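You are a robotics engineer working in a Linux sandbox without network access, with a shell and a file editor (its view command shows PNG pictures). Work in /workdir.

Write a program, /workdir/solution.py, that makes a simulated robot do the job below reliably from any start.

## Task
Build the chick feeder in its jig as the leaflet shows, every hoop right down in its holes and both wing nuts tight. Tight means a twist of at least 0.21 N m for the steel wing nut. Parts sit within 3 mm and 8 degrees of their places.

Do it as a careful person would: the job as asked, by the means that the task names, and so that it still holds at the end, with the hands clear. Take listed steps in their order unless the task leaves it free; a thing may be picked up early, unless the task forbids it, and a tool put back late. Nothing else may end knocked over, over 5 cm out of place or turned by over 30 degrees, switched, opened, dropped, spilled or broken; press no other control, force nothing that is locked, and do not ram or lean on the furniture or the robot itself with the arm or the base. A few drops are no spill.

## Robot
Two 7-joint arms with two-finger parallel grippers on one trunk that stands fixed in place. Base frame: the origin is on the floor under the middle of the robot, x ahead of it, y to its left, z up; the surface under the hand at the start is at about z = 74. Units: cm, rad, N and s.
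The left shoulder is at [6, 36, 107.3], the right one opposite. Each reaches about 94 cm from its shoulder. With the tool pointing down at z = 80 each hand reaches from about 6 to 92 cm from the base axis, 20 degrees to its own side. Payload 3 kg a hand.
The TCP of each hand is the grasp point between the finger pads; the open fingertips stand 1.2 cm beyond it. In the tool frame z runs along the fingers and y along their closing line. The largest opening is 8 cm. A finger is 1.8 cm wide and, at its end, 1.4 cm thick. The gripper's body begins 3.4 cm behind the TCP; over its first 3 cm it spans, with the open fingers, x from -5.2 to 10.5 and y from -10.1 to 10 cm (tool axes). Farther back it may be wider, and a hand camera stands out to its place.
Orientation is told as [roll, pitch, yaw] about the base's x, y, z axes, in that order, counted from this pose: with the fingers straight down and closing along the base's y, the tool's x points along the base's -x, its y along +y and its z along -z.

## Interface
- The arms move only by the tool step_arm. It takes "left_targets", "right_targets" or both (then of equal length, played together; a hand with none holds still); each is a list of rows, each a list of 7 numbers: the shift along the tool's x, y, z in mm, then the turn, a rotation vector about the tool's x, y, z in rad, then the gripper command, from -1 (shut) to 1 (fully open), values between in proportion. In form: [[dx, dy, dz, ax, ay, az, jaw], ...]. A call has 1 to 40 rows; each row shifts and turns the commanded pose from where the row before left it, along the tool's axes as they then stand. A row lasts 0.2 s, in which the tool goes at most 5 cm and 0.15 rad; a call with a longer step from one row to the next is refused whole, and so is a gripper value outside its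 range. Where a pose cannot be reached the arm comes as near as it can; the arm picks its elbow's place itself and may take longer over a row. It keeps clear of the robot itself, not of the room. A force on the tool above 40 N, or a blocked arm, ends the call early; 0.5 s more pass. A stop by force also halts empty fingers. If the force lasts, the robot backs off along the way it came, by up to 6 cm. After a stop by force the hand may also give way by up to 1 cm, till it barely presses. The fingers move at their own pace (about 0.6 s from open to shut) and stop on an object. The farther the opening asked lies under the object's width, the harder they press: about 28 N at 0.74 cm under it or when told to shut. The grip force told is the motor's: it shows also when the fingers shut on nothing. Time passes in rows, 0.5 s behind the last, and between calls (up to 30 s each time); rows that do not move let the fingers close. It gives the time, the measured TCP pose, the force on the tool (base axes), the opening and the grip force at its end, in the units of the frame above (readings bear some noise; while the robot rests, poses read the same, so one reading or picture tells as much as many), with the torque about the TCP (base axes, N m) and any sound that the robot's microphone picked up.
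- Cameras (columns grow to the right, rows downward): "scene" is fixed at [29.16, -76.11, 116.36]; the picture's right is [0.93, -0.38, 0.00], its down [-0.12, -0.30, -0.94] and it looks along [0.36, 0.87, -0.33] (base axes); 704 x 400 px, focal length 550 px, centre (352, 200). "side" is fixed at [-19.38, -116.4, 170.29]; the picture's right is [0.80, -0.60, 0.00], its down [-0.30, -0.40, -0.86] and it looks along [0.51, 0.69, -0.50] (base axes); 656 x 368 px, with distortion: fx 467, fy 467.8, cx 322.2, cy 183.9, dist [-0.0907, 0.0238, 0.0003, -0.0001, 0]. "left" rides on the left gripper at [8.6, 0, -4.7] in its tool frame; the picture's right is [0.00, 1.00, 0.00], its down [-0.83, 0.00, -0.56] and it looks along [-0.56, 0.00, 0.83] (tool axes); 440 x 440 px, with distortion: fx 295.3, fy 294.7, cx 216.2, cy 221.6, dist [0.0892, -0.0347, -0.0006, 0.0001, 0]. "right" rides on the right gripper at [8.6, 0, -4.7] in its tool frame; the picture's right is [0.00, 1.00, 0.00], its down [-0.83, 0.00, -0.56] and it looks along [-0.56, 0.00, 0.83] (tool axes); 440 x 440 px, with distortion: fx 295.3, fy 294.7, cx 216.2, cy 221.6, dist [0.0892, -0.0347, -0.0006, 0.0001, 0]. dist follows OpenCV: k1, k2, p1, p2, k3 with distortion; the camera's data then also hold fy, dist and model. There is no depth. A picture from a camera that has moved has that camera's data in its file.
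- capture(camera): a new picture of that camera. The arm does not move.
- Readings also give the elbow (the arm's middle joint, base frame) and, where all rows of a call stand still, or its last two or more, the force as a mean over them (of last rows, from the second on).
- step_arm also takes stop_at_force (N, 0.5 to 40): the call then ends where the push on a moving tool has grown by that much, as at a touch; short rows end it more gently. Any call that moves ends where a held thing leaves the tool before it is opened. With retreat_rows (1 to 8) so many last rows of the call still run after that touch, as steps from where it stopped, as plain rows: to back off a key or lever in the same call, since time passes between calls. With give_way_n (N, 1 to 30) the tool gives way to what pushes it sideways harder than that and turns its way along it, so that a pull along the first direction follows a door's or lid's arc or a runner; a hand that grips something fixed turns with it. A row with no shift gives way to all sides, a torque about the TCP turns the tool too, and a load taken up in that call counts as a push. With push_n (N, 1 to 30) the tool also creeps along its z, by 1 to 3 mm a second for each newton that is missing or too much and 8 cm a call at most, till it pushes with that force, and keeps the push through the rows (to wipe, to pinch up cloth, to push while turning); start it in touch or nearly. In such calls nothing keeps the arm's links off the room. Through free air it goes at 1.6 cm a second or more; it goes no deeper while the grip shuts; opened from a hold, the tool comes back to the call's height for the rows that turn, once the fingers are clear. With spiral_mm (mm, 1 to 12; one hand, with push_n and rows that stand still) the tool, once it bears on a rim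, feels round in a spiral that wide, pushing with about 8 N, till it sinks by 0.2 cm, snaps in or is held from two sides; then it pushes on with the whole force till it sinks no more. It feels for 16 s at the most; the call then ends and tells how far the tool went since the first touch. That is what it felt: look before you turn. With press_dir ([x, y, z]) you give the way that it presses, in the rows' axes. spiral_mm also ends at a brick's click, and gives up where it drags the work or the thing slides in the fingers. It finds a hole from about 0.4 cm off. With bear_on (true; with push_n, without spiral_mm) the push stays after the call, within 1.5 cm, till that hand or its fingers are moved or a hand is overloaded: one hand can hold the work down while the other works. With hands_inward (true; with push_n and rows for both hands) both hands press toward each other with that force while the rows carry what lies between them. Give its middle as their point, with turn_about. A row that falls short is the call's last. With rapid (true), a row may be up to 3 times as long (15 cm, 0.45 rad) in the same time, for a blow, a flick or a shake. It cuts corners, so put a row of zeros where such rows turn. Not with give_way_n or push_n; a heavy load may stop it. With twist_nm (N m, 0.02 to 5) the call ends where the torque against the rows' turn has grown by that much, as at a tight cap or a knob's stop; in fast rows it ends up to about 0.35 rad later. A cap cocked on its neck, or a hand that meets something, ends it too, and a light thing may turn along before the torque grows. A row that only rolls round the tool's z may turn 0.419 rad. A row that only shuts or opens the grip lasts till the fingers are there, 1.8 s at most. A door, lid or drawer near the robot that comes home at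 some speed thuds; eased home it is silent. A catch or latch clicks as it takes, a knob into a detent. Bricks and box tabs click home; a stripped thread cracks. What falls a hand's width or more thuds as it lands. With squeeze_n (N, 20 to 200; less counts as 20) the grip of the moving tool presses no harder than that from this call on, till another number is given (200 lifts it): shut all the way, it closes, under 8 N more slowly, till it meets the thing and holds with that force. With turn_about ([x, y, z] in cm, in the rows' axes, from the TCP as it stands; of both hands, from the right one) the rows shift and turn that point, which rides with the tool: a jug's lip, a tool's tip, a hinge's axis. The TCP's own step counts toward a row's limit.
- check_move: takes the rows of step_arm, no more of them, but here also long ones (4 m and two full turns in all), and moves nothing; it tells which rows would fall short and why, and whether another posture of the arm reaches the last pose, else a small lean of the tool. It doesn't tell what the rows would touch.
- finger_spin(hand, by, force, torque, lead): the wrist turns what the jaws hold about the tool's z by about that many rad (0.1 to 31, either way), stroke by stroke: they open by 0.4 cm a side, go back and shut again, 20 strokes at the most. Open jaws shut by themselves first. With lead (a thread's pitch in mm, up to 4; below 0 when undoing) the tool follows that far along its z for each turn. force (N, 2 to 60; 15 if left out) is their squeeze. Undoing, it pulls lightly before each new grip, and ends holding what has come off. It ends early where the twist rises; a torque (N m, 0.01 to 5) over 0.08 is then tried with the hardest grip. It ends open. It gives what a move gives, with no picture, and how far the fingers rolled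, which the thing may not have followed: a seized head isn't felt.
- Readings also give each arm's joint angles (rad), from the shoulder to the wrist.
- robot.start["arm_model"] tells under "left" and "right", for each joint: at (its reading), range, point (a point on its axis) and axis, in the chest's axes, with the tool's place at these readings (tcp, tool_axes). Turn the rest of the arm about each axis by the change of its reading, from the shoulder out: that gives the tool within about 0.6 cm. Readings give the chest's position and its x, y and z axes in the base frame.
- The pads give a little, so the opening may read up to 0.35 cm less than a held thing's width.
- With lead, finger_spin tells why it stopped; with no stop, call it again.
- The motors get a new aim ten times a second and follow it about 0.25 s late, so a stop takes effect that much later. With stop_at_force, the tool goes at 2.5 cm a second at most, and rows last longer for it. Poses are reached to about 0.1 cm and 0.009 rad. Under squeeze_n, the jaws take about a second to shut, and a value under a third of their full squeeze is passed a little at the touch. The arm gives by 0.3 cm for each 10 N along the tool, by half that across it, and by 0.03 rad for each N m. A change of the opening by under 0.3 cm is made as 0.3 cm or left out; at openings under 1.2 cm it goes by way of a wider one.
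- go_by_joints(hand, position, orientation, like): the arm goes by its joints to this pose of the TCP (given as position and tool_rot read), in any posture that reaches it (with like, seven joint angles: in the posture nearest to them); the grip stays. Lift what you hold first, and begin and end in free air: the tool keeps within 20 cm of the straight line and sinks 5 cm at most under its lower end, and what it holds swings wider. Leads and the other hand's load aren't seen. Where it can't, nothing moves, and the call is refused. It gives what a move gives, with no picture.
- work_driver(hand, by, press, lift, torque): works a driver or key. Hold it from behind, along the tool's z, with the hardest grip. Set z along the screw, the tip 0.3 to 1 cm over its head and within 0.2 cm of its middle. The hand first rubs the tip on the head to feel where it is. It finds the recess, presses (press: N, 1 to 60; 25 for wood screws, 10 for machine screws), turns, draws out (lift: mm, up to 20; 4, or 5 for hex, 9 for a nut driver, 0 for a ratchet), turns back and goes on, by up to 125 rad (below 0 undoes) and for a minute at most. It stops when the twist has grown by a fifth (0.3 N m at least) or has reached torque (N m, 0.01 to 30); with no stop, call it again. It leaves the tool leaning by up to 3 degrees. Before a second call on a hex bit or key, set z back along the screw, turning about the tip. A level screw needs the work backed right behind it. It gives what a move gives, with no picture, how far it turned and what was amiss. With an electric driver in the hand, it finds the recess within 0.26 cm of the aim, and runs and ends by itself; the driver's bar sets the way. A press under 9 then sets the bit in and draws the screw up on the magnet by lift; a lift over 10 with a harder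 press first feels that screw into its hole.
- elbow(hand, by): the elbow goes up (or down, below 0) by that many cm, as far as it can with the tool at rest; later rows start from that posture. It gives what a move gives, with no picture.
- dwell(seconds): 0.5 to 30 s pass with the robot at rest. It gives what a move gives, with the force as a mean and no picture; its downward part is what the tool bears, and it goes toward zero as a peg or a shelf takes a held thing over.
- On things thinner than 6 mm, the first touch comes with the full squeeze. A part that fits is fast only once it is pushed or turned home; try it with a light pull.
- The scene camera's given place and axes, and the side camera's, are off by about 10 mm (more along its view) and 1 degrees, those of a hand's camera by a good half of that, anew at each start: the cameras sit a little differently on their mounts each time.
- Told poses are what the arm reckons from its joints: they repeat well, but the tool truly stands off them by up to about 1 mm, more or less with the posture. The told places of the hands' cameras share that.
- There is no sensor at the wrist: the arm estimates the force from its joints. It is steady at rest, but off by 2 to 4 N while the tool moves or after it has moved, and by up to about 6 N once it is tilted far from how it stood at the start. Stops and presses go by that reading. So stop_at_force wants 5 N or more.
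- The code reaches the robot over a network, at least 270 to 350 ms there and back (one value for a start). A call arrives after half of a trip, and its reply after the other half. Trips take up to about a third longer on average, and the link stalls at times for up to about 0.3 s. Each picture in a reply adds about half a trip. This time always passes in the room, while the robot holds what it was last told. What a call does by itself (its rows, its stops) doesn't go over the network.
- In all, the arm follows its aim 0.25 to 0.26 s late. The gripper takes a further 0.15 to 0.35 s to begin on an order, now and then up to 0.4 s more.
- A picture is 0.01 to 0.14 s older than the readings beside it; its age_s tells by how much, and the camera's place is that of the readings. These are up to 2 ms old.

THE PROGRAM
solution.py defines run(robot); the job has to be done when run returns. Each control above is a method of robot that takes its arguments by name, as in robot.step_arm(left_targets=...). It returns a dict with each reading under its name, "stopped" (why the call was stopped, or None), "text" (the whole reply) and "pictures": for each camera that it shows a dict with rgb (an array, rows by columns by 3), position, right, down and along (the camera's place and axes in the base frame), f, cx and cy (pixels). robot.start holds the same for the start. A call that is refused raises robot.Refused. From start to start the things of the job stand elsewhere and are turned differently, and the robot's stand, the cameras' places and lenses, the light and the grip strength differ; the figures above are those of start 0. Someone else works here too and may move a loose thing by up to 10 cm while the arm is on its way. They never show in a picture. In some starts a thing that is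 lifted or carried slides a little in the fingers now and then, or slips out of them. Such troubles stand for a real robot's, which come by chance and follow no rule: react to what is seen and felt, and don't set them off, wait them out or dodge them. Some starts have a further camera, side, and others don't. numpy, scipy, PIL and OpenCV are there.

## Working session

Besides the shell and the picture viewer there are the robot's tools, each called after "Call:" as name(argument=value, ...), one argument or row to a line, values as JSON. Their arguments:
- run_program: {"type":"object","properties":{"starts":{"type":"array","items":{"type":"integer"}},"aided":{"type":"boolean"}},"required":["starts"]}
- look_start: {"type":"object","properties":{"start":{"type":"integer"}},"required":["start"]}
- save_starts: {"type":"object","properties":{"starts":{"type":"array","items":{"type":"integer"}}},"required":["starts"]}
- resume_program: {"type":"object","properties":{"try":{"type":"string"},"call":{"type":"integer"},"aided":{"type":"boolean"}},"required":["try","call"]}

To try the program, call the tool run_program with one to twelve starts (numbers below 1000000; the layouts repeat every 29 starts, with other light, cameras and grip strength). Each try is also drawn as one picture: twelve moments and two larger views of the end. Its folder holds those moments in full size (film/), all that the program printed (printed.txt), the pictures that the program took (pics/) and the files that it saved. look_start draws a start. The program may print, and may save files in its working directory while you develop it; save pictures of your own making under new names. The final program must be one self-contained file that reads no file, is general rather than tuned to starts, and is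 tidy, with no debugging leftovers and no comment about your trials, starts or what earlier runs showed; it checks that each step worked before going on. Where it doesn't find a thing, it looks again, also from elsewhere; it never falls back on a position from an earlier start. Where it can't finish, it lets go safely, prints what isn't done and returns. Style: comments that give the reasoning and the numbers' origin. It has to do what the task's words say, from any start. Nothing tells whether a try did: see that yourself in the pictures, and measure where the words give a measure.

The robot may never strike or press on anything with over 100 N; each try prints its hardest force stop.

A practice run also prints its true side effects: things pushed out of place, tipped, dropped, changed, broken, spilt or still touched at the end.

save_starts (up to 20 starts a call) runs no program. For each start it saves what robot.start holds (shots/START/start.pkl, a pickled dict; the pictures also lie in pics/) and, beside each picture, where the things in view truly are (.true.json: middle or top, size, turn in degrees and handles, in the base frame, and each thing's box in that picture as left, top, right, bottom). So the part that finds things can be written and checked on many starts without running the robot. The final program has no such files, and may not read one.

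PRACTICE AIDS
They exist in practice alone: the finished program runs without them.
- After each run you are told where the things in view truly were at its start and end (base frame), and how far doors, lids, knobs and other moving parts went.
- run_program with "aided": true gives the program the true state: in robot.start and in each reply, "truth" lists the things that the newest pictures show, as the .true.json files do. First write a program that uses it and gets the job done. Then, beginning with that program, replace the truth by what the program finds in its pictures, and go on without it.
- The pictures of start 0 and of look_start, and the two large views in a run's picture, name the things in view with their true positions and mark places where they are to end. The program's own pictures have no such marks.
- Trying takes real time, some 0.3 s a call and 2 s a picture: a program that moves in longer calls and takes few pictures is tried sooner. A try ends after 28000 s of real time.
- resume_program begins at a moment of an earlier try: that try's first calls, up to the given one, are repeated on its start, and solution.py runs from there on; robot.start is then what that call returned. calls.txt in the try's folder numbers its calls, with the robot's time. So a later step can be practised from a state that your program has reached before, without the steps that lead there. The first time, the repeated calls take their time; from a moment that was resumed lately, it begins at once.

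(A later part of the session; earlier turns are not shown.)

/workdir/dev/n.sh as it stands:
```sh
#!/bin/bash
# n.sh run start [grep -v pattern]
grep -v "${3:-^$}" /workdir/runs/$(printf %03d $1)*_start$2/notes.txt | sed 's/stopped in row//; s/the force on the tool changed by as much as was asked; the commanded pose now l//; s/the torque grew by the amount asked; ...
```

```bash
cd /workdir && cat src/10_base.py src/25_edges.py src/30_hand.py
```

```text
"""Builds the chick feeder in its jig, in the leaflet's order: two partitions,
eight hoops, two fork brackets, two wing nuts, the spinner bar.

Everything is found with the hand cameras, which are first calibrated on the
trough's hole pattern.  Lengths are in cm and angles in degrees unless noted.
The parts' sizes were measured in rectified close-ups; the hand's come from the
robot's description and from pictures of it.
"""
import copy
import functools
import itertools
from dataclasses import dataclass

import cv2
import numpy as np
from scipy.ndimage import map_coordinates
from scipy.optimize import least_squares, minimize
from scipy.spatial import cKDTree
from scipy.spatial.transform import Rotation

X, Y, Z = np.eye(3)
TOOL_DOWN = np.diag([-1.0, 1.0, -1.0])   # the tool's axes at roll = pitch = yaw = 0
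CAMERA_AT = np.array([8.6, 0.0, -4.7])   # the hand camera, in the tool frame
CAMERA_ALONG = np.array([-0.5635, 0.0, 0.8261])
SHOULDER = {"left": np.array([6.0, 36.0, 107.3]), "right": np.array([6.0, -36.0, 107.3])}
PARKING = np.array([40.0, 42.0])         # where the left hand waits; the right one opposite
BENCH = 74.0                             # as told; the trough's measured height refines it
FINGERTIP = 1.2                          # beyond the TCP


class Trouble(Exception):
    """A step did not work and cannot be mended."""


class Mishap(Exception):
    """Something went wrong with a thing in a way that another try may mend."""

    def __init__(self, thing, what):
        super().__init__(f"the {thing.name} {what}")
        self.thing = thing


# ------------------------------------------------------------------ geometry

def turn(axis, degrees):
    return Rotation.from_rotvec(np.radians(degrees) * np.asarray(axis, float)).as_matrix()


def down(yaw=0.0, pitch=0.0, roll=0.0):
    """Tool axes for fingers down.  A positive pitch lifts the camera's side."""
    return turn(Z, yaw) @ turn(Y, pitch) @ turn(X, roll) @ TOOL_DOWN


def heading(degrees):
    return turn(Z, degrees) @ X


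def bearing(v):
    return float(np.degrees(np.arctan2(v[1], v[0])))


def wrap(degrees, period=360.0):
    return (degrees + period / 2) % period - period / 2


def norm(v):
    return np.linalg.norm(v, axis=-1)


def at_height(p, z):
    return np.array([p[0], p[1], z], float)


def want(value, enough, weight=1.0):
    """A cost that is nothing where a margin is enough and rises ever faster below."""
    return weight * max(enough - value, 0) ** 2


def angle_between(a, b):
    return np.degrees(Rotation.from_matrix(a.T @ b).magnitude())


class Pose:
    """A rigid frame: origin p and axes R (as columns)."""

    def __init__(self, p, R=np.eye(3)):
        self.p, self.R = np.array(p, float), np.array(R, float)

    def __call__(self, points):
        return np.asarray(points, float) @ self.R.T + self.p

    def __matmul__(self, other):
        return Pose(self(other.p), self.R @ other.R)

    def inv(self):
        return Pose(-self.R.T @ self.p, self.R.T)

    def shifted(self, d):
        return Pose(self.p + d, self.R)

    def turned(self, axis, degrees, about):
        R = turn(axis, degrees)
        return Pose(about + R @ (self.p - about), R @ self.R)

    def nudged(self, v):
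        """Shifted by v[:3] and turned by the rotation vector v[3:] (rad), in its own axes."""
        return self @ Pose(v[:3], Rotation.from_rotvec(v[3:6]).as_matrix())

    @property
    def yaw(self):
        return bearing(self.R[:, 0])


def flat(p, yaw):
    return Pose(p, turn(Z, yaw))



# ------------------------------------------------- fitting outlines to pictures

class Outline:
    """A part's edges as rows of: point, direction, the normals of the two faces that meet, radius.

    A radius marks the axis of a wire or pin, which shows as a pair of edges.
    """

    def __init__(self, *parts):
        self.rows = np.vstack([part.rows if isinstance(part, Outline) else part for part in parts])
        self.points, self.radius = self.rows[:, :3], self.rows[:, 12]

    def placed(self, pose):
        turned = (self.rows[:, :12].reshape(-1, 4, 3) @ pose.R.T).reshape(-1, 12)
        turned[:, :3] += pose.p
        return Outline(np.c_[turned, self.radius])

    def where(self, keep):
        return Outline(self.rows[keep])


def edge(a, b, faces=((0, 0, 0), (0, 0, 0)), radius=0.0, spacing=0.25):
    a, b = np.array(a, float), np.array(b, float)
    n = max(1, int(round(norm(b - a) / spacing)))
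    points = a + (b - a) * (np.arange(n)[:, None] + 0.5) / n
    return Outline(np.c_[points, np.tile(np.r_[(b - a) / norm(b - a), faces[0], faces[1], radius], (n, 1))])


def prism(corners, through, spacing=0.25, ribs=True):
    """The outline of a flat polygon drawn out along a vector."""
    corners, through = np.array(corners, float), np.array(through, float)
    ahead, cap = np.roll(corners, -1, axis=0), through / norm(through)
    sides = np.cross(ahead - corners, cap) * np.sign(np.cross(corners, ahead).sum(0) @ cap)
    sides /= norm(sides)[:, None]
    edges = []
    for i, (a, b) in enumerate(zip(corners, ahead)):
        edges += [edge(a, b, (sides[i], -cap), 0, spacing), edge(a + through, b + through, (sides[i], cap), 0, spacing)]
        if ribs:
            edges.append(edge(a, a + through, (sides[i - 1], sides[i]), 0, spacing))
    return Outline(*edges)


def cuboid(low, high, spacing=0.25):
    (x0, y0, z0), (x1, y1, z1) = low, high
    return prism([[x0, y0, z0], [x1, y0, z0], [x1, y1, z0], [x0, y1, z0]], (z1 - z0) * Z, spacing)


def hidden(points, eye, boxes):
    """True for points that lie behind one of some boxes (pose, low corner, high corner)."""
    covered = np.zeros(len(points), bool)
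    for pose, low, high in boxes:
        start, end = pose.inv()(eye), pose.inv()(points)
        way = np.where(np.abs(end - start) < 1e-9, 1e-9, end - start)
        t0, t1 = (np.add(low, 0.02) - start) / way, (np.subtract(high, 0.02) - start) / way
        enter, leave = np.minimum(t0, t1).max(1), np.maximum(t0, t1).min(1)
        covered |= (enter < leave) & (enter < 1 - 0.05 / norm(way)) & (enter > 0)
    return covered


def edge_profiles(view, outline, reach, boxes=(), anywhere=False):
    """Edge strength across a placed outline's visible points, in half pixels up to a reach.

    Returns the points' indices, their pixels, the normals there, the offsets and the strengths.
    """
    points, along, to_eye = outline.points, outline.rows[:, 3:6], view.cam.p - outline.points
    facing = np.maximum((outline.rows[:, 6:9] * to_eye).sum(1), (outline.rows[:, 9:12] * to_eye).sum(1))
    pixels = view.project(points)
    tangent = view.project(points + 0.02 * along) - pixels
    scale = view.K[0, 0] / np.maximum(-to_eye @ view.cam.R[:, 2], 1)
    # An edge that runs toward the camera is only a spot in the picture.
    good = (facing >= 0) & (norm(tangent) > 0.004 * scale) & view.shows(pixels, fingers=not anywhere)
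    surface = points + to_eye * (outline.radius / norm(to_eye))[:, None] * 1.5
    good[good] = ~hidden(surface[good], view.cam.p, [] if anywhere else [*boxes, *view.hands])
    index = np.flatnonzero(good)
    offsets = np.arange(-2 * reach, 2 * reach + 1) / 2
    if not len(index):
        return index, pixels[index], pixels[index], offsets, np.zeros((0, len(offsets)))
    pixels, tangent = pixels[index], tangent[index] / norm(tangent[index])[:, None]
    normal = tangent[:, ::-1] * [1, -1]
    across = np.cross(along[index], to_eye[index])
    across *= (outline.radius[index] / norm(across))[:, None]
    width = np.abs(((view.project(points[index] + across) - pixels) * normal).sum(1))

    def strength(shift):
        uv = (pixels[:, None] + (offsets + shift[:, None])[..., None] * normal[:, None]).astype(np.float32)
        gx, gy = (cv2.remap(g, uv[..., 0], uv[..., 1], cv2.INTER_LINEAR) for g in view.gradients)
        return np.maximum(norm(gx * normal[:, None, :1] + gy * normal[:, None, 1:])
                          - 0.7 * norm(gx * tangent[:, None, :1] + gy * tangent[:, None, 1:]), 0)

    strengths = np.sqrt(strength(-width) * strength(width)) if width.any() else strength(width)
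    return index, pixels, normal, offsets, strengths


def match_edges(view, outline, reach, boxes=(), anywhere=False):
    """For a placed outline's points: indices, the nearest clear edge's pixel, normal, and weight."""
    index, pixels, normal, offsets, strengths = edge_profiles(view, outline, reach, boxes, anywhere)
    left, middle, right = strengths[:, :-2], strengths[:, 1:-1], strengths[:, 2:]
    # Saturated, so that a highlight does not outweigh the true edge beside it.
    merit = np.tanh(middle / 0.12) * np.exp(-(offsets[1:-1] / reach) ** 2) * ((middle >= left) & (middle > right))
    rows, best = np.arange(len(index)), merit.argmax(1)
    a, b, c = left[rows, best], middle[rows, best], right[rows, best]
    shift = offsets[1:-1][best] + 0.25 * (a - c) / np.minimum(a - 2 * b + c, -1e-9)
    weight = np.where((merit[rows, best] > 0) & (b > 0.015), np.tanh(b / 0.06), 0)
    return index, pixels + np.clip(shift, -reach, reach)[:, None] * normal, normal, weight


def support(views, outline, boxes=(), reach=1):
    """The share of a placed outline's visible points that lie within some pixels of an edge, and their number."""
    hits = np.concatenate([np.tanh(edge_profiles(view, outline, reach, boxes)[4].max(1) / (0.04 + 0.02 * reach))
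                           for view in views])
    return (float(hits.mean()) if len(hits) else 0.0), len(hits)


def fit_outline(views, outline, place, spread, reaches=(6, 4, 2, 2), boxes=lambda pose: ()):
    """Lays an outline on the pictures' edges.

    place(v) is the pose for the free values v, which start at zero; spread tells how
    far each may well be off.  Returns the pose and the support that it finds.
    """
    v = np.zeros(len(spread))
    for reach in reaches:
        pose = place(v)
        matches = [match_edges(view, outline.placed(pose), reach, boxes(pose)) for view in views]

        def errors(v):
            points = place(v)(outline.points)
            return np.concatenate([((view.project(points[index]) - pixels) * normal).sum(1) * np.sqrt(weight)
                                   for view, (index, pixels, normal, weight) in zip(views, matches)])

        for _ in range(4):
            error = errors(v)
            slopes = np.column_stack([(errors(v + 1e-3 * step) - error) / 1e-3 for step in np.diag(spread)])
            trust = 1 / (1 + (error / (0.25 * reach)) ** 2)
            v = v - spread * np.linalg.solve((slopes.T * trust) @ slopes + np.eye(len(v)),
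                                             (slopes.T * trust) @ error + v / spread)
    pose = place(v)
    return pose, support(views, outline.placed(pose), boxes(pose))[0]


def sliding(pose):
    """For fit_outline: a thing that stands on a level and may lie shifted and turned."""
    return lambda v: flat(pose.p + [v[0], v[1], 0], v[2]) @ Pose([0, 0, 0], pose.R)

# ------------------------------------------------------------------ the arms

class Hand:
    """One arm.  Rows continue from the commanded pose, so that is tracked as `aim`."""

    def __init__(self, robot, side):
        self.robot, self.side = robot, side
        self.sign = 1 if side == "left" else -1
        self.mount = np.zeros(6)         # the camera's true place in its told frame
        self.trough = None               # as this arm reckons; the arms differ by up to 1 mm
        self.hues = None                 # of steel and of the bench, in this camera's colour cast
        self.read(robot.start)
        self.aim, self.jaw = self.pose, 8.0
        self.held, self.hold = None, None   # a thing, and its pose in the tool frame

    def read(self, reply):
        self.reply = reply
        rotation = Rotation.from_euler("xyz", reply[self.side + "_tool_rot"]).as_matrix()
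        self.pose = Pose(reply[self.side + "_position"], rotation @ TOOL_DOWN)
        self.joints = np.array(reply[self.side + "_joint angles"])
        self.force = np.array(reply[self.side + "_ft_force"])
        self.moment = np.array(reply[self.side + "_moment"])
        self.opening = reply[self.side + "_opening"]

    def rows(self, path, start):
        rows = []
        for pose in path:
            step = start.inv() @ pose
            rows.append([*map(float, step.p * 10), *map(float, Rotation.from_matrix(step.R).as_rotvec()),
                         float(np.clip(self.jaw / 4 - 1, -1, 1))])
            start = pose
        return rows

    def follow(self, path, **options):
        """Plays a list of poses, one a row.  Returns why it was stopped, or None."""
        for first in range(0, len(path), 40):
            part, start = path[first:first + 40], self.aim
            self.read(self.robot.step_arm(**{self.side + "_targets": self.rows(part, start)}, **options))
            self.aim = part[-1]
            if self.held and self.jaw == 0 and (self.opening < 0.04 or "left the tool" in (self.reply["stopped"] or "")):
                thing, self.held, self.aim = self.held, None, self.pose
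                thing.pose = self.pose @ self.hold
                raise Mishap(thing, "slipped out of the jaws")
            if self.reply["stopped"]:
                self.aim = self.pose
                return self.reply["stopped"]
            if norm(self.pose.p - self.aim.p) > 1.0:
                self.aim = self.pose
                return "out of reach"
            if not options and norm(start.p - self.aim.p) > 0.15:
                # The commanded pose creeps, and each move scatters by 0.3 mm: so trust each reading in part.
                off = self.aim.inv() @ self.pose
                self.aim = self.aim.nudged(0.4 * np.r_[off.p, Rotation.from_matrix(off.R).as_rotvec()])
        return None

    def line(self, goal, step=4.0, start=None, twist=8.0):
        """Poses along the straight way to a goal; a row may go 5 cm and 8.6 degrees."""
        start = start or self.aim
        spin = Rotation.from_matrix(start.R.T @ goal.R).as_rotvec()
        n = max(1, int(np.ceil(max(norm(goal.p - start.p) / step, np.degrees(norm(spin)) / twist) - 1e-6)))
        return [Pose(start.p + (goal.p - start.p) * i / n, start.R @ Rotation.from_rotvec(spin * i / n).as_matrix())
                for i in range(1, n + 1)]

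    def move(self, goal, step=4.0, **options):
        return self.follow(self.line(goal, step), **options)

    def swing(self, goal, start=None):
        """Like line(), but turning about the vertical the way that the wrist's range allows."""
        start = start or self.aim
        (yaw0, lean0), (yaw1, lean1) = self.split(start), self.split(goal)
        tilt = Rotation.from_matrix(lean0.T @ lean1).as_rotvec()
        n = max(1, int(np.ceil(max(norm(goal.p - start.p) / 4, (abs(yaw1 - yaw0) + np.degrees(norm(tilt))) / 8))))
        return [Pose(start.p + (goal.p - start.p) * t,
                     turn(Z, yaw0 + (yaw1 - yaw0) * t) @ lean0 @ Rotation.from_rotvec(tilt * t).as_matrix())
                for t in np.arange(1, n + 1) / n]

    def split(self, pose):
        """A tool's yaw, unwrapped about the middle of the wrist's range, and the lean that is left."""
        yaw = bearing(pose.R[:, 1]) - 90
        middle = self.middle_yaw(pose.p)
        return middle + wrap(yaw - middle), turn(Z, -yaw) @ pose.R

    def middle_yaw(self, p):
        # The last joint's range is centred 45 degrees off the arm's own bearing.
        return bearing(p - SHOULDER[self.side]) - 45 * self.sign

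    def slack(self, pose):
        """How far the arm stays short of its full stretch or fold, and the wrist of its stops (a cm for 5 degrees)."""
        # From the arm's model: the wrist lies 21 cm behind the TCP and 8.8 cm off the tool's axis, 21.3 to
        # 71.9 cm from the shoulder; the upper arm spans 32.7 cm, the forearm 39.3 cm with its axis 12 degrees
        # lower; and the hand can point 33 degrees above that axis.
        shoulder = SHOULDER[self.side]
        inward = pose.inv()(shoulder) * [1, 1, 0]
        wrist = pose(8.8 * inward / norm(inward) - 21 * Z) - shoulder
        span, out = norm(wrist), heading(bearing(pose.p - shoulder))
        bend = np.arccos(np.clip((span ** 2 + 39.3 ** 2 - 32.7 ** 2) / (2 * 39.3 * span), -1, 1))
        raised = np.degrees(np.arctan2(pose.R[:, 2] @ out, -pose.R[2, 2]) - np.arctan2(wrist @ out, -wrist[2]) + bend) + 12
        beside = norm(pose(-14 * Z)[:2] - PARKING * [1, -self.sign]) - 29   # the other hand, when that is parked
        return min(71.9 - span, span - 21.3, (33 - raised) / 5, (160 - abs(self.split(pose)[0] - self.middle_yaw(pose.p))) / 5, beside)

    def within_reach(self, pose):
        """A pose for looking, drawn toward the middle of the arm's range if need be: at full stretch the elbow may lock."""
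        way = at_height([50, 20 * self.sign], pose.p[2]) - pose.p
        return next((near for near in (pose.shifted(share * way) for share in np.linspace(0, 1, 31)) if self.slack(near) > 1.3), pose)

    @property
    def twisted(self):
        """With the wrist near the shoulder's axis, the first and third joints wind up against each other."""
        return abs(self.joints[2]) > 1.0

    def untwist(self):
        """Back to the posture with the elbow straight up; for free air only."""
        like = [float(np.radians(bearing(self.pose.p - SHOULDER[self.side]))), -0.3, 0.0, 2.5, 0.0, 1.0, 0.0]
        try:
            self.read(self.robot.go_by_joints(hand=self.side, position=self.reply[self.side + "_position"],
                                              orientation=self.reply[self.side + "_tool_rot"], like=like))
        except self.robot.Refused as refusal:
            print(f"the {self.side} arm keeps its posture: {refusal}")
        self.aim = self.pose

    def press(self, goal, force, step=0.1):
        """Goes slowly to a goal and stops at a touch.  At 0.5 cm/s the arm's lag adds some 6 N."""
        return self.follow(self.line(goal, step), stop_at_force=force)

    def grip(self, opening):
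        self.jaw = opening
        return self.follow([self.aim])

    def settle(self, goal, back=Z):
        """Arrives within about 0.5 mm.  The arm ignores steps under 1 mm, so it comes in by 2.5 mm steps."""
        for _ in range(3):
            stopped = self.follow(self.line(goal.shifted(0.5 * back), 1.0) + [goal.shifted(0.25 * back), goal])
            if stopped or (norm(self.pose.p - goal.p) < 0.08 and angle_between(self.pose.R, goal.R) < 0.4):
                break
        return stopped

    def solids(self):
        return [(self.pose, low, high) for low, high, _ in zip(*hand_boxes(self.opening))]

    def look(self, at=None):
        """A picture from this hand's camera.  at: the other hand, if that is in it."""
        picture = self.robot.capture(camera=self.side)["pictures"][self.side]
        return View(picture, self.mount, self.opening, self.hues, (at or self).solids())


def viewpoint(target, distance, yaw=0.0, pitch=0.0):
    """The tool pose from which the hand camera looks at a target."""
    R = down(yaw, pitch)
    return Pose(target - R @ (CAMERA_ALONG * distance + CAMERA_AT), R)
```

```bash
cd /workdir && W=200 dev/n.sh 38 143 'stroke\|trough left\|trough right' | tail -90
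```

```text
 684 #126 probe [-0.045 -0.078  0.   ] False 0.24 F [-2.1  3.2  3. ]
 687 #126 home True 0.99 F [-2.7  2.2  2.3]
 688 #128 hold hoop 0.83 [ 0.05  0.   -0.02] [-0.1  1.4  0. ]
 695 #128 probe [ 0.045 -0.078  0.   ] False 0.39 F [-3.8  3.8  1.6]
 698 #128 home False 0.49 F [-3.7  2.1  2.6]
 700 #130 hold hoop 0.84 [-0.08  0.    0.03] [ 0.1 -1.4  0. ]
 708 #130 probe [0.18 0.   0.  ] False -0.26 F [-1.7  2.   0.5]
 710 #132 hold hoop 0.87 [-0.04  0.   -0.03] [-0.  -1.1  0.1]
 719 #132 probe [0.127 0.127 0.   ] False -0.49 F [-2.9  2.7  1.5]
 720 #134 hold hoop 0.87 [0.01 0.01 0.04] [0.2 1.  0. ]
 729 #134 probe [0.   0.18 0.  ] False -0.05 F [0.7 1.9 4.4]
 730 #136 hold hoop 0.87 [-0.03 -0.02 -0.04] [-0.7 -0.6 -0.1]
 739 #136 probe [-0.127  0.127  0.   ] False 0.25 F [0.6 1.5 2.1]
 741 #136 home True 1.13 F [1.  1.2 2.2]
 743 #138 hold hoop 0.85 [0.04 0.   0.04] [-0.1  0.9 -0. ]
 748 #138 probe [-0.18  0.    0.  ] False 0.53 F [-3.5  2.1  2.5]
 751 #138 home True 0.87 F [-3.6  2.3  2.8]
 752 #140 hold hoop 0.84 [ 0.05  0.   -0.03] [ 0.1  0.4 -0. ]
 758 #140 probe [-0.127 -0.127  0.   ] False 0.38 F [-3.   1.9  3.2]
 760 #140 home False 0.74 F [-4.1  2.5  2.4]
 762 #142 hold hoop 0.88 [-0.05 -0.    0.  ] [ 0.  -0.6 -0.1]
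 771 #142 STOP  9 (right hand):  [ 62.68 -18.38  84.77] F[-3.8  2.6  2.4]
 771 #142 probe [-0.   -0.18  0.  ] True -0.12 F [-3.8  2.6  2.4]
 772 #144 hold hoop 0.82 [ 0.05  0.01 -0.02] [ 0.4  0.2 -0. ]
 779 #144 probe [ 0.127 -0.127  0.   ] False 0.02 F [-2.8  2.2  3.4]
 789 #146 hold hoop 0.90 [-0.05  0.01 -0.01] [ 0.7 -0.6  0.1]
 791 #148 hold hoop 0.88 [ 0.01 -0.02  0.04] [-0.8  0.6 -0. ]
 801 #148 probe [0. 0. 0.] True -1.50 F [-1.4  2.9  1.9]
 802 #150 hold hoop 0.87 [-0.01  0.01 -0.01] [ 0.1 -1.3 -0. ]
 810 #150 probe [0. 0. 0.] True -1.48 F [-1.4  2.9  2. ]
 810 #152 hold hoop 0.88 [-0.02 -0.    0.  ] [-0.1 -0.3 -0. ]
 818 #152 probe [0.09 0.   0.  ] True -1.49 F [-1.1  3.   2. ]
 819 #154 hold hoop 0.88 [-0.01  0.    0.  ] [ 0.1 -0.2 -0. ]
 827 #154 probe [0.045 0.078 0.   ] True -1.49 F [-1.4  3.   1.9]
 828 #156 hold hoop 0.86 [-0.01 -0.    0.  ] [-0.1 -0.1  0. ]
 836 #156 probe [-0.045  0.078  0.   ] True -1.49 F [-1.4  2.9  1.8]
 837 #158 hold hoop 0.88 [-0.    0.   -0.01] [ 0.  -0.1 -0. ]
 845 #158 probe [-0.09  0.    0.  ] True -1.49 F [-1.5  2.9  1.8]
 846 #160 hold hoop 0.87 [ 0. -0.  0.] [-0.1  0.1 -0. ]
 854 #160 probe [-0.045 -0.078  0.   ] True -1.49 F [-1.5  2.9  1.9]
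 855 #162 hold hoop 0.87 [-0.    0.    0.01] [-0.  -0.1 -0. ]
 862 #162 probe [ 0.045 -0.078  0.   ] True -1.51 F [-1.5  2.9  1.8]
 864 #164 hold hoop 0.87 [ 0.01  0.   -0.01] [-0.   0.2 -0. ]
 872 #164 probe [0.18 0.   0.  ] True -1.49 F [-1.4  2.9  1.6]
 873 #166 hold hoop 0.87 [ 0.02  0.   -0.01] [0.1 0.5 0. ]
 880 #166 probe [0.127 0.127 0.   ] True -1.47 F [-1.4  2.9  1.7]
 881 #168 hold hoop 0.87 [0.01 0.   0.  ] [-0.   0.2  0. ]
 889 #168 probe [0.   0.18 0.  ] True -1.46 F [-1.4  2.8  1.8]
 890 #170 hold hoop 0.87 [ 0.   -0.   -0.01] [-0.1 -0.  -0. ]
 898 #170 probe [-0.127  0.127  0.   ] True -1.46 F [-1.4  2.9  1.8]
 899 #172 hold hoop 0.86 [-0.03 -0.    0.01] [-0.  -0.5 -0. ]
 907 #172 probe [-0.18  0.    0.  ] True -1.48 F [-1.6  2.8  1.8]
 908 #174 hold hoop 0.86 [-0.01 -0.    0.  ] [ 0.  -0.2  0. ]
 916 #174 probe [-0.127 -0.127  0.   ] True -1.49 F [-1.5  2.8  1.6]
 916 #176 hold hoop 0.86 [-0.  0.  0.] [ 0.1 -0.   0. ]
 924 #176 probe [-0.   -0.18  0.  ] True -1.49 F [-1.5  2.8  1.4]
 925 #178 hold hoop 0.87 [ 0.01 -0.    0.  ] [0.  0.1 0. ]
 933 #178 probe [ 0.127 -0.127  0.   ] True -1.49 F [-1.5  2.8  1.4]
 952 #178 MISHAP the hoop would not go into its place
 967 #180 plan hoop ('right', np.float64(1.9), array([77.2, -4.5, 80.2]))
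 978 #182 refit hoop 0.97 43 moved [-0.07  0.18 -0.02] 1.5
 978 #182 refit hoop 0.92 37 moved [-0.07  0.14 -0.03] 1.1
 984 #183 refit hoop 0.78 55 moved [ 0.01  0.   -0.01] 0.0
 986 #183 grip 0.25
 996 #185 hold hoop 0.90 [-0.08  0.   -0.09] [0.4 0.  0. ]
 999 #187 hold hoop 0.91 [0.01 0.01 0.07] [ 0.  -0.4 -0.1]
1005 #187 probe [0. 0. 0.] False 0.47 F [-3.3  2.7  1.1]
1008 #187 STOP  8 (right hand):  [ 62.53 -18.35  83.39] F[-2.2  1.8  3.4]
1008 #187 home True 0.09 F [-2.2  1.8  3.4]
1015 #189 inspect hoop 0.83 [-0.02 -0.18  0.06] [ 2.4  0.1 -0.8] [([63.9, -18.3, 80.9], -91.0, 2)]
1015 #189 plan hoop ('right', np.float64(2.5), array([76.9, -7.9, 80.2]))
1024 #191 refit hoop 0.95 43 moved [-0.12  0.1  -0.04] 1.1
1024 #191 refit hoop 0.87 51 moved [-0.06  0.17 -0.07] 1.1
1031 #192 refit hoop 0.91 30 moved [ 0.01 -0.   -0.01] 0.2
1032 #192 grip 0.23
1043 #194 hold hoop 0.87 [-0.02  0.02 -0.05] [-0.2 -0.1  0.3]
1046 #196 hold hoop 0.87 [-0.03  0.02  0.02] [0.1 0.5 0. ]
1052 #196 probe [0. 0. 0.] False 0.40 F [-1.7  3.6  0.8]
1054 #196 STOP  8 (right hand):  [ 65.25 -21.19  83.33] F[-3.   1.2  2.7]
1054 #196 home True 0.10 F [-3.   1.2  2.7]
1062 #198 inspect hoop 0.82 [ 0.   -0.24  0.03] [ 1.7 -0.2  1.2] [([63.9, -21.0, 80.9], -90.0, 2)]
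1062 #198 plan hoop ('right', np.float64(1.9), array([ 76.6, -10.9,  80.2]))
1071 #200 refit hoop 0.96 43 moved [-0.04  0.15 -0.04] 1.0
1077 #201 refit hoop 0.93 55 moved [ 0.01  0.01 -0.03] 0.1
1080 #201 grip 0.25
1089 #203 hold hoop 0.85 [ 0.06  0.01 -0.08] [ 0.  -1.3  0.2]
1092 #205 hold hoop 0.85 [0.02 0.   0.03] [-0.1  0.6 -0. ]
1098 #205 probe [0. 0. 0.] False 0.45 F [-3.4  1.8  1.9]
1100 #205 home False 0.02 F [-3.7  2.5  7.9]
1108 #207 inspect hoop 0.84 [-0.04 -0.26  0.04] [2.8 0.2 0.5] [([64.0, -23.8, 80.9], -90.0, 3)]
```

```bash
cd /workdir && W=220 dev/n.sh 38 143 'stroke' | awk '$1>590 && $1<690' ; grep -n "" runs/038_start143/trace.txt | awk -F'[: ]+' '{print}' | sed -n '1,3p'
```

```text
 593 #109 refit hoop 0.88 41 moved [ 0.01 -0.16 -0.02] 1.3
 593 #109 refit hoop 0.90 47 moved [ 0.04  0.08 -0.03] 1.2
 598 #110 refit hoop 0.90 41 moved [-0.   -0.   -0.01] 0.3
 600 #110 grip 0.23
 609 #112 trough left [-0.   -0.04 -0.  ] 0.03
 609 #112 trough right [-0.09 -0.07 -0.01] 0.02
 609 #112 hold hoop 0.87 [-0.03 -0.02 -0.08] [-0.6 -1.  -0. ]
 613 #114 trough left [ 0.01 -0.01 -0.  ] -0.02
 613 #114 trough right [ 0.02 -0.02  0.02] 0.00
 613 #114 hold hoop 0.88 [0.01 0.01 0.04] [ 0.8 -0.9  0. ]
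 619 #114 probe [0. 0. 0.] False 0.47 F [-1.4  1.6  1.2]
 621 #114 home True 0.90 F [-1.3  1.6  1.4]
 623 #116 trough left [-0. -0. -0.] -0.00
 623 #116 trough right [-0.01  0.01  0.01] -0.04
 623 #116 hold hoop 0.86 [ 0.01  0.01 -0.  ] [0.1 0.4 0. ]
 628 #116 probe [0. 0. 0.] False 0.41 F [-2.3  2.   1.5]
 631 #116 home True 0.85 F [-2.1  2.   1. ]
 632 #118 trough left [ 0.   -0.01 -0.  ] 0.00
 632 #118 trough right [ 0.02 -0.02 -0.02] 0.02
 632 #118 hold hoop 0.86 [-0.07  0.   -0.04] [-0.1 -0.8 -0. ]
 638 #118 probe [0.09 0.   0.  ] False 0.16 F [-3.   3.4  1.6]
 639 #120 trough left [ 0.01 -0.01 -0.01] -0.01
 639 #120 trough right [-0.02 -0.    0.  ] 0.02
 639 #120 hold hoop 0.86 [ 0.09 -0.    0.04] [-0.1  1.5 -0.1]
 648 #120 probe [0.045 0.078 0.   ] False 0.34 F [-2.2  2.5  2.9]
 650 #120 home False 0.52 F [-2.1  2.8  1.2]
 652 #122 trough left [0.   0.01 0.  ] 0.01
 652 #122 trough right [0.   0.01 0.  ] -0.01
 652 #122 hold hoop 0.88 [-0.04  0.01 -0.02] [ 0.2 -1.2  0. ]
 661 #122 probe [-0.045  0.078  0.   ] False 0.34 F [-2.8  0.9  1.4]
 663 #122 home True 0.93 F [-1.8  2.2  1.6]
 664 #124 trough left [-0.  0. -0.] -0.01
 664 #124 trough right [ 0.    0.01 -0.  ] -0.01
 664 #124 hold hoop 0.87 [ 0.02 -0.    0.01] [-0.   0.3 -0. ]
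 671 #124 probe [-0.09  0.    0.  ] False 0.47 F [-1.7  2.2  2. ]
 674 #124 home False 0.68 F [-2.4  1.4  2.2]
 676 #126 trough left [ 0.   -0.01 -0.  ] 0.00
 676 #126 trough right [-0.01  0.   -0.  ] -0.01
 676 #126 hold hoop 0.88 [-0.03 -0.   -0.01] [-0.1 -0.6  0. ]
 684 #126 probe [-0.045 -0.078  0.   ] False 0.24 F [-2.1  3.2  3. ]
 687 #126 home True 0.99 F [-2.7  2.2  2.3]
 688 #128 trough left [ 0. -0. -0.] -0.00
 688 #128 trough right [ 0.02 -0.01  0.01] 0.00
 688 #128 hold hoop 0.83 [ 0.05  0.   -0.02] [-0.1  1.4  0. ]
1:   0.0 l [ 60.18  18.01 102.85] [0. 0. 0.] o7.99 F[0. 0. 0.] M[0. 0. 0.] __init__<run<main<run
2:   0.0 r [ 56.15 -36.39 108.18] [0. 0. 0.] o7.99 F[0. 0. 0.] M[0. 0. 0.] __init__<run<main<run
3:   0.9 l [ 60.18  18.01 102.86] [0. 0. 0.] o7.99 F[ 0.   0.  -0.1] M[ 0.   -0.01  0.01] move<prepare<<lambda><persist
```

```bash
cd /workdir && awk '$1>600 && $1<725' runs/038_start143/trace.txt | grep ' r ' | cut -c1-150 | head -90; sed -n 1,80p dev/harness.py
```

```text
 600.2 r [75.95 -1.16 79.94] [-0.1 -7.9 -4.7] o0.23 F[-1.9  2.5  3.3] M[-0.24 -0.02 -0.05] grip<take<pick<build_in
 602.0 r [75.98 -1.18 81.99] [-0.1 -7.9 -4.7] o0.23 F[-2.6  1.5  1.3] M[-0.13 -0.25 -0.17] move<pick<build_in<<lambda>
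 605.8 r [ 62.75 -18.44  86.98] [ 0.2 -8.1  0. ] o0.23 F[-3.8  2.5  1.2] M[-0.3  -0.49 -0.13] travel<insert<build_in<<lambda>
 613.3 r [ 62.64 -18.38  85.58] [-0.5 -9.2  0.5] o0.23 F[-1.2  1.2  3.4] M[-0.11 -0.15 -0.05] feel_in<insert<build_in<<lambda>
 616.1 r [ 62.66 -18.35  85.03] [ 0.3 -9.8 -0.1] o0.23 F[-3.2  2.   0.9] M[-0.12 -0.34 -0.11] settle<feel_in<insert<build_in
 618.8 r [ 62.65 -18.42  84.18] [ 0.3 -9.8 -0.2] o0.23 F[-1.4  1.6  1.2] M[-0.15  0.01 -0.05] press<feel_in<insert<build_in
 621.4 r [ 62.65 -18.43  84.17] [ 0.3 -9.8 -0.2] o0.23 F[-1.3  1.6  1.4] M[-0.16  0.03 -0.06] press<feel_in<insert<build_in
 622.8 r [ 62.63 -18.43  85.36] [ 0.3 -9.8 -0.2] o0.23 F[-1.1  2.8  0.6] M[-0.26 -0.11 -0.09] move<feel_in<insert<build_in
 625.7 r [ 62.67 -18.4   85.05] [ 0.3 -9.8 -0.1] o0.23 F[-0.7  1.4  2.2] M[-0.16 -0.03 -0.04] settle<feel_in<insert<build_in
 628.3 r [ 62.66 -18.35  84.26] [ 0.3 -9.8 -0.2] o0.23 F[-2.3  2.   1.5] M[-0.23 -0.22 -0.14] press<feel_in<insert<build_in
 630.7 r [ 62.65 -18.34  84.14] [ 0.3 -9.8 -0.2] o0.23 F[-2.1  2.   1. ] M[-0.23 -0.21 -0.15] press<feel_in<insert<build_in
 632.4 r [ 62.61 -18.36  85.38] [ 0.3 -9.8 -0.1] o0.23 F[-2.3  2.8  2.2] M[-0.29 -0.19 -0.1 ] move<feel_in<insert<build_in
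 635.3 r [ 62.62 -18.34  85.1 ] [  0.  -10.2  -0.1] o0.23 F[-1.7  2.5  2.1] M[-0.28 -0.13 -0.07] settle<feel_in<insert<build_in
 637.9 r [ 62.61 -18.31  84.51] [  0.  -10.2  -0.1] o0.23 F[-3.   3.4  1.6] M[-0.36 -0.33 -0.1 ] press<feel_in<insert<build_in
 639.3 r [ 62.58 -18.37  85.63] [  0.  -10.2  -0.1] o0.23 F[-2.4  2.   1.9] M[-0.19 -0.24 -0.03] move<feel_in<insert<build_in
 642.2 r [ 62.55 -18.39  85.22] [ 0.2 -9.1  0.4] o0.23 F[-2.4  2.4 -0.2] M[-0.29 -0.19 -0.02] settle<feel_in<insert<build_in
 643.7 r [ 62.61 -18.41  85.17] [ 0.  -8.8 -0.2] o0.23 F[-2.8  1.   2.2] M[-0.07 -0.3  -0.08] settle<feel_in<insert<build_in
 645.2 r [ 62.62 -18.4   85.15] [ 0.  -8.8 -0.1] o0.23 F[-2.6  1.8  0.5] M[-0.14 -0.24  0.05] settle<feel_in<insert<build_in
 647.8 r [ 62.66 -18.36  84.33] [ 0.  -8.8 -0.1] o0.23 F[-2.2  2.5  2.9] M[-0.25 -0.25 -0.11] press<feel_in<insert<build_in
 650.2 r [ 62.66 -18.38  83.81] [ 0.  -8.8 -0.1] o0.23 F[-2.1  2.8  1.2] M[-0.27 -0.2  -0.26] press<feel_in<insert<build_in
 652.2 r [ 62.66 -18.38  86.11] [ 0.  -8.8 -0.1] o0.23 F[-2.   2.2  1.7] M[-0.24 -0.18 -0.07] move<feel_in<insert<build_in
 655.2 r [ 62.59 -18.41  85.52] [ 0.5 -9.9 -0.2] o0.23 F[-2.9  0.7  1.6] M[-0.07 -0.26 -0.09] settle<feel_in<insert<build_in
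 656.6 r [ 62.55 -18.4   85.29] [  0.2 -10.2   0.4] o0.23 F[-2.   1.5  0.8] M[-0.18 -0.1  -0.06] settle<feel_in<insert<build_in
 658.0 r [ 62.55 -18.41  85.27] [  0.2 -10.2  -0.2] o0.23 F[-1.6  1.5  1. ] M[-0.17 -0.07 -0.17] settle<feel_in<insert<build_in
 660.7 r [ 62.61 -18.42  84.33] [  0.2 -10.2  -0.2] o0.23 F[-2.8  0.9  1.4] M[-0.09 -0.25 -0.23] press<feel_in<insert<build_in
 663.1 r [ 62.55 -18.44  84.22] [  0.2 -10.2  -0.2] o0.23 F[-1.8  2.2  1.6] M[-0.22 -0.18 -0.23] press<feel_in<insert<build_in
 664.5 r [ 62.56 -18.42  85.38] [  0.2 -10.2  -0.2] o0.23 F[-2.1  2.4  1. ] M[-0.35 -0.32 -0.17] move<feel_in<insert<build_in
 667.3 r [ 62.68 -18.45  84.99] [ 0.5 -9.8 -0.2] o0.23 F[-1.9  1.2  0.9] M[-0.08 -0.23 -0.17] settle<feel_in<insert<build_in
 668.8 r [ 62.68 -18.44  85.01] [ 0.5 -9.8 -0.2] o0.23 F[-3.9  3.5  2. ] M[-0.25 -0.44 -0.12] settle<feel_in<insert<build_in
 671.4 r [ 62.67 -18.51  84.19] [ 0.3 -9.8  0.2] o0.23 F[-1.7  2.2  2. ] M[-0.1  -0.18 -0.14] press<feel_in<insert<build_in
 673.8 r [ 62.64 -18.52  83.96] [ 0.4 -9.8  0.2] o0.23 F[-2.4  1.4  2.2] M[-0.11 -0.25 -0.13] press<feel_in<insert<build_in
 675.9 r [ 62.67 -18.51  86.24] [ 0.4 -9.8  0.2] o0.23 F[-1.8  0.8  1.9] M[-0.07 -0.17 -0.17] move<feel_in<insert<build_in
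 678.7 r [ 62.75 -18.47  85.63] [  0.1 -10.2   0.3] o0.23 F[-3.4  2.4  3.2] M[-0.1  -0.27 -0.11] settle<feel_in<insert<build_in
 680.1 r [ 62.59 -18.42  85.34] [  0.2 -10.5  -0.2] o0.23 F[-2.8  1.8  1.6] M[-0.12 -0.29 -0.15] settle<feel_in<insert<build_in
 681.6 r [ 62.7  -18.48  85.25] [  0.3 -10.5  -0.2] o0.23 F[-1.6  2.2  2.2] M[-0.23 -0.24 -0.17] settle<feel_in<insert<build_in
 684.4 r [ 62.68 -18.44  84.42] [  0.3 -10.4  -0.2] o0.23 F[-2.1  3.2  3. ] M[-0.33 -0.2  -0.21] press<feel_in<insert<build_in
 686.8 r [ 62.66 -18.43  84.27] [  0.3 -10.5  -0.2] o0.23 F[-2.7  2.2  2.3] M[-0.18 -0.28 -0.17] press<feel_in<insert<build_in
 688.2 r [ 62.67 -18.45  85.35] [  0.3 -10.5  -0.2] o0.23 F[-3.   2.3  1.1] M[-0.21 -0.34 -0.15] move<feel_in<insert<build_in
 691.2 r [ 62.75 -18.38  85.11] [-0.2 -9.4  0.3] o0.23 F[-3.1  2.3  2.9] M[-0.15 -0.27 -0.05] settle<feel_in<insert<build_in
 692.6 r [ 62.79 -18.35  85.11] [ 0.2 -9.  -0.2] o0.23 F[-3.5  3.6  3. ] M[-0.31 -0.39 -0.14] settle<feel_in<insert<build_in
 695.2 r [ 62.81 -18.32  84.33] [ 0.2 -9.  -0.2] o0.23 F[-3.8  3.8  1.6] M[-0.46 -0.36 -0.21] press<feel_in<insert<build_in
 697.7 r [ 62.79 -18.32  83.83] [ 0.2 -9.  -0.2] o0.23 F[-3.7  2.1  2.6] M[-0.28 -0.34 -0.13] press<feel_in<insert<build_in
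 699.8 r [ 62.79 -18.37  86.11] [ 0.2 -9.  -0.2] o0.23 F[-2.7  2.1  1.9] M[-0.26 -0.12 -0.12] move<feel_in<insert<build_in
 703.0 r [ 62.66 -18.18  85.45] [  0.4 -10.4   0. ] o0.23 F[-1.9  2.1  3.1] M[-0.21 -0.15 -0.12] settle<feel_in<insert<build_in
 704.4 r [ 62.68 -18.17  85.34] [  0.3 -10.4   0. ] o0.23 F[-3.7  2.6  3.1] M[-0.34 -0.37 -0.17] settle<feel_in<insert<build_in
 705.8 r [ 62.63 -18.18  85.11] [  0.2 -10.4   0. ] o0.23 F[-1.7  2.8  1.2] M[-0.4  -0.1  -0.17] settle<feel_in<insert<build_in
 708.5 r [ 62.65 -18.16  84.9 ] [  0.2 -10.4   0. ] o0.23 F[-1.7  2.   0.5] M[-0.24 -0.12 -0.1 ] press<feel_in<insert<build_in
 710.1 r [ 62.61 -18.19  86.01] [  0.2 -10.4  -0.1] o0.23 F[-2.   2.2  1.7] M[-0.15 -0.18 -0.12] move<feel_in<insert<build_in
 713.3 r [ 62.44 -18.26  85.45] [  0.1 -11.6  -0.1] o0.23 F[-1.4  1.3  0.9] M[-0.06 -0.06 -0.2 ] settle<feel_in<insert<build_in
 714.7 r [ 62.44 -18.26  85.34] [  0.1 -11.6  -0.1] o0.23 F[-2.4  1.5  2. ] M[-0.04 -0.31 -0.07] settle<feel_in<insert<build_in
 716.2 r [ 62.42 -18.3   85.24] [  0.1 -11.6  -0.1] o0.23 F[-2.6  1.6  1.1] M[ 0.02 -0.3   0.07] settle<feel_in<insert<build_in
 718.9 r [ 62.44 -18.27  85.13] [  0.1 -11.6  -0.1] o0.23 F[-2.9  2.7  1.5] M[-0.14 -0.35  0.03] press<feel_in<insert<build_in
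 720.5 r [ 62.43 -18.24  86.26] [  0.1 -11.6  -0.1] o0.23 F[-1.8  1.4  2.2] M[-0.04 -0.15 -0.11] move<feel_in<insert<build_in
 723.5 r [ 62.42 -18.33  85.61] [  0.1 -10.9  -0.1] o0.23 F[-1.2  2.7  1.9] M[-0.24 -0.09 -0.14] settle<feel_in<insert<build_in


# ---- dev harness
import pickle, time
np.set_printoptions(suppress=True,precision=3,linewidth=200)
LOG=[]; TAG=['']
_look=Hand.look
def _logged(s,at=None):
    r=s.robot.capture(camera=s.side); pic=r['pictures'][s.side]
    import sys
    LOG.append(dict(tag=TAG[0] or sys._getframe(1).f_code.co_name,side=s.side,pic=pic,p=s.pose.p,R=s.pose.R,q=s.joints,open=s.opening,truth=r.get('truth'),mount=s.mount.copy(),hues=s.hues,aim=(s.aim.p,s.aim.R),hold=s.held and (s.held.name,s.hold.p,s.hold.R),t=s.reply['time_s'],trough=None if s.trough is None else (s.trough.p,s.trough.R)))
    s.truth=r.get('truth')
    LOG[-1]['at']=at and (at.pose.p,at.pose.R,at.opening)
    return View(pic,s.mount,s.opening,s.hues,(at or s).solids())
Hand.look=_logged
def show(s,tag=''):
    print(tag,s.side[0],'t%.0f'%s.reply['time_s'],s.pose.p,np.round(np.degrees(s.reply[s.side+'_tool_rot']),1),'F',s.force,'M',s.moment,'op',s.opening,(s.reply['stopped'] or '')[:90])
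def dump(): pickle.dump(LOG,open('log.pkl','wb'))
job=run
def run(robot):
    try: main(robot)
    finally: dump()

NOTES=[]; NOW=[0]; TRACE=[]
_read=Hand.read
def _rd(s,reply):
    _read(s,reply); NOW[0]=reply['time_s']
    import sys
    f=sys._getframe(2); who=[]
    while f and len(who)<4: who.append(f.f_code.co_name); f=f.f_back
    TRACE.append('%6.1f %s %s %s o%.2f F%s M%s %s'%(NOW[0],s.side[0],s.pose.p,np.round(np.degrees(reply[s.side+'_tool_rot']),1),s.opening,s.force,s.moment,'<'.join(who)))
    if reply.get('stopped'): note('STOP '+reply['stopped'][:110]+' %s F%s'%(s.pose.p,s.force))
Hand.read=_rd
def note(t): NOTES.append('%4.0f #%d %s'%(NOW[0],len(LOG)-1,t))
_dump=dump
def dump():
    _dump(); open('notes.txt','w').write('\n'.join(NOTES)+'\n'); open('trace.txt','w').write('\n'.join(TRACE)+'\n')

# ---- checkpoints for resume_program
MARKS=[]
def _pp(P): return None if P is None else (P.p.tolist(),P.R.tolist())
def _pq(P): return None if P is None else Pose(*P)
def _pname(part): return next(k for k,v in globals().items() if v is part)
def mark(B,label):
    T=B.things; ix=lambda t: None if t is None or t not in T else T.index(t)
    MARKS.append(dict(label=label,t=NOW[0],height=B.height,things=[(t.name,_pname(t.part),_pp(t.pose),ix(t.holder),_pp(t.seat),getattr(t,'tight',False)) for t in T],
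      hands=[dict(mount=h.mount.tolist(),trough=_pp(h.trough),hues=None if h.hues is None else [x.tolist() for x in h.hues],aim=_pp(h.aim),jaw=h.jaw,held=ix(h.held),hold=_pp(h.hold)) for h in B.hands]))
def restore(robot,S):
    B=Bench(robot); B.height=S['height']
    for n,p,P,_,seat,tight in S['things']: t=B.add(n,globals()[p],_pq(P)); t.seat=_pq(seat); t.tight=tight
    for t,row in zip(B.things,S['things']): t.holder=None if row[3] is None else B.things[row[3]]
    B.trough=next(t for t in B.things if t.name=='trough')
    for h,d in zip(B.hands,S['hands']):
        h.mount=np.array(d['mount']); h.trough=_pq(d['trough']); h.hues=[np.array(x) for x in d['hues']]; h.aim=_pq(d['aim']); h.jaw=d['jaw']
        h.held=None if d['held'] is None else B.things[d['held']]; h.hold=_pq(d['hold'])
    return B
_dump2=dump
def dump():
    _dump2(); pickle.dump(MARKS,open('marks.pkl','wb'))
def truths(h,name): return [t for t in (h.truth or []) if name in t['name']]
```

```bash
cd /workdir && awk '$1>768 && $1<822' runs/038_start143/trace.txt | grep ' r ' | cut -c1-150 | head -40; grep -n "" runs/038_start143/calls.txt | awk 'NR>1' | grep -E " 6(1[6-9]|2[0-2])\.[0-9]" | cut -c1-300 | head
```

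```text
 768.2 r [ 62.72 -18.41  85.28] [ -0.4 -10.4   0.1] o0.23 F[-0.7  2.2  2.6] M[-0.18 -0.08 -0.05] settle<feel_in<insert<build_in
 771.1 r [ 62.68 -18.38  84.77] [ -0.5 -10.3   0.1] o0.23 F[-3.8  2.6  2.4] M[-0.35 -0.39 -0.09] press<feel_in<insert<build_in
 772.3 r [ 62.7  -18.4   85.37] [ -0.4 -10.4   0.1] o0.23 F[-3.   2.3  2.9] M[-0.22 -0.3  -0.08] move<feel_in<insert<build_in
 775.1 r [ 62.63 -18.23  85.02] [  0.3 -10.3   0. ] o0.23 F[-0.7  2.8  2.7] M[-0.27 -0.15 -0.05] settle<feel_in<insert<build_in
 776.6 r [ 62.65 -18.25  85.07] [  0.3 -10.3  -0.1] o0.23 F[-2.9  3.1  2.2] M[-0.28 -0.3  -0.04] settle<feel_in<insert<build_in
 779.2 r [ 62.62 -18.31  84.66] [  0.2 -10.2   0. ] o0.23 F[-2.8  2.2  3.4] M[-0.3  -0.16  0.05] press<feel_in<insert<build_in
 780.7 r [ 62.63 -18.29  85.72] [  0.3 -10.3  -0.1] o0.23 F[-2.2  1.6  1.7] M[-0.11 -0.22 -0.12] move<feel_in<insert<build_in
 785.4 r [ 62.55 -18.36  87.32] [  0.1 -10.1   0. ] o0.23 F[-3.3  3.1  2.8] M[-0.28 -0.29 -0.15] travel<insert<build_in<<lambda>
 791.4 r [ 62.46 -18.34  87.05] [  0.5 -10.8   0. ] o0.23 F[-2.3  1.6  1.9] M[-0.12 -0.28 -0.09] feel_in<insert<build_in<<lambda>
 794.1 r [ 62.46 -18.33  87.06] [  0.5 -10.8   0. ] o0.23 F[-2.4  1.6  2. ] M[-0.11 -0.29 -0.08] settle<feel_in<insert<build_in
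 800.7 r [ 62.48 -18.37  86.13] [  0.5 -10.8   0. ] o0.23 F[-1.4  2.9  1.9] M[-0.29 -0.08 -0.09] press<feel_in<insert<build_in
 801.7 r [ 62.48 -18.37  86.13] [  0.5 -10.8   0. ] o0.23 F[-1.5  3.   1.9] M[-0.3  -0.1  -0.09] move<feel_in<insert<build_in
 804.7 r [ 62.48 -18.37  86.13] [  0.5 -10.8   0. ] o0.23 F[-1.4  2.9  2. ] M[-0.28 -0.09 -0.09] settle<feel_in<insert<build_in
 809.5 r [ 62.48 -18.37  86.13] [  0.5 -10.8   0. ] o0.23 F[-1.4  2.9  2. ] M[-0.29 -0.1  -0.08] press<feel_in<insert<build_in
 810.5 r [ 62.48 -18.38  86.13] [  0.5 -10.8   0. ] o0.23 F[-1.3  2.9  1.9] M[-0.29 -0.09 -0.08] move<feel_in<insert<build_in
 813.4 r [ 62.48 -18.37  86.13] [  0.5 -10.8   0. ] o0.23 F[-1.4  2.9  2. ] M[-0.28 -0.09 -0.08] settle<feel_in<insert<build_in
 818.2 r [ 62.48 -18.38  86.13] [  0.5 -10.8   0. ] o0.23 F[-1.1  3.   2. ] M[-0.29 -0.07 -0.09] press<feel_in<insert<build_in
 819.3 r [ 62.48 -18.37  86.13] [  0.5 -10.8   0. ] o0.23 F[-1.3  2.9  1.9] M[-0.28 -0.07 -0.08] move<feel_in<insert<build_in
338:338 616.1 s step_arm
339:339 618.8 s step_arm
340:340 621.4 s step_arm
341:341 622.8 s step_arm
```

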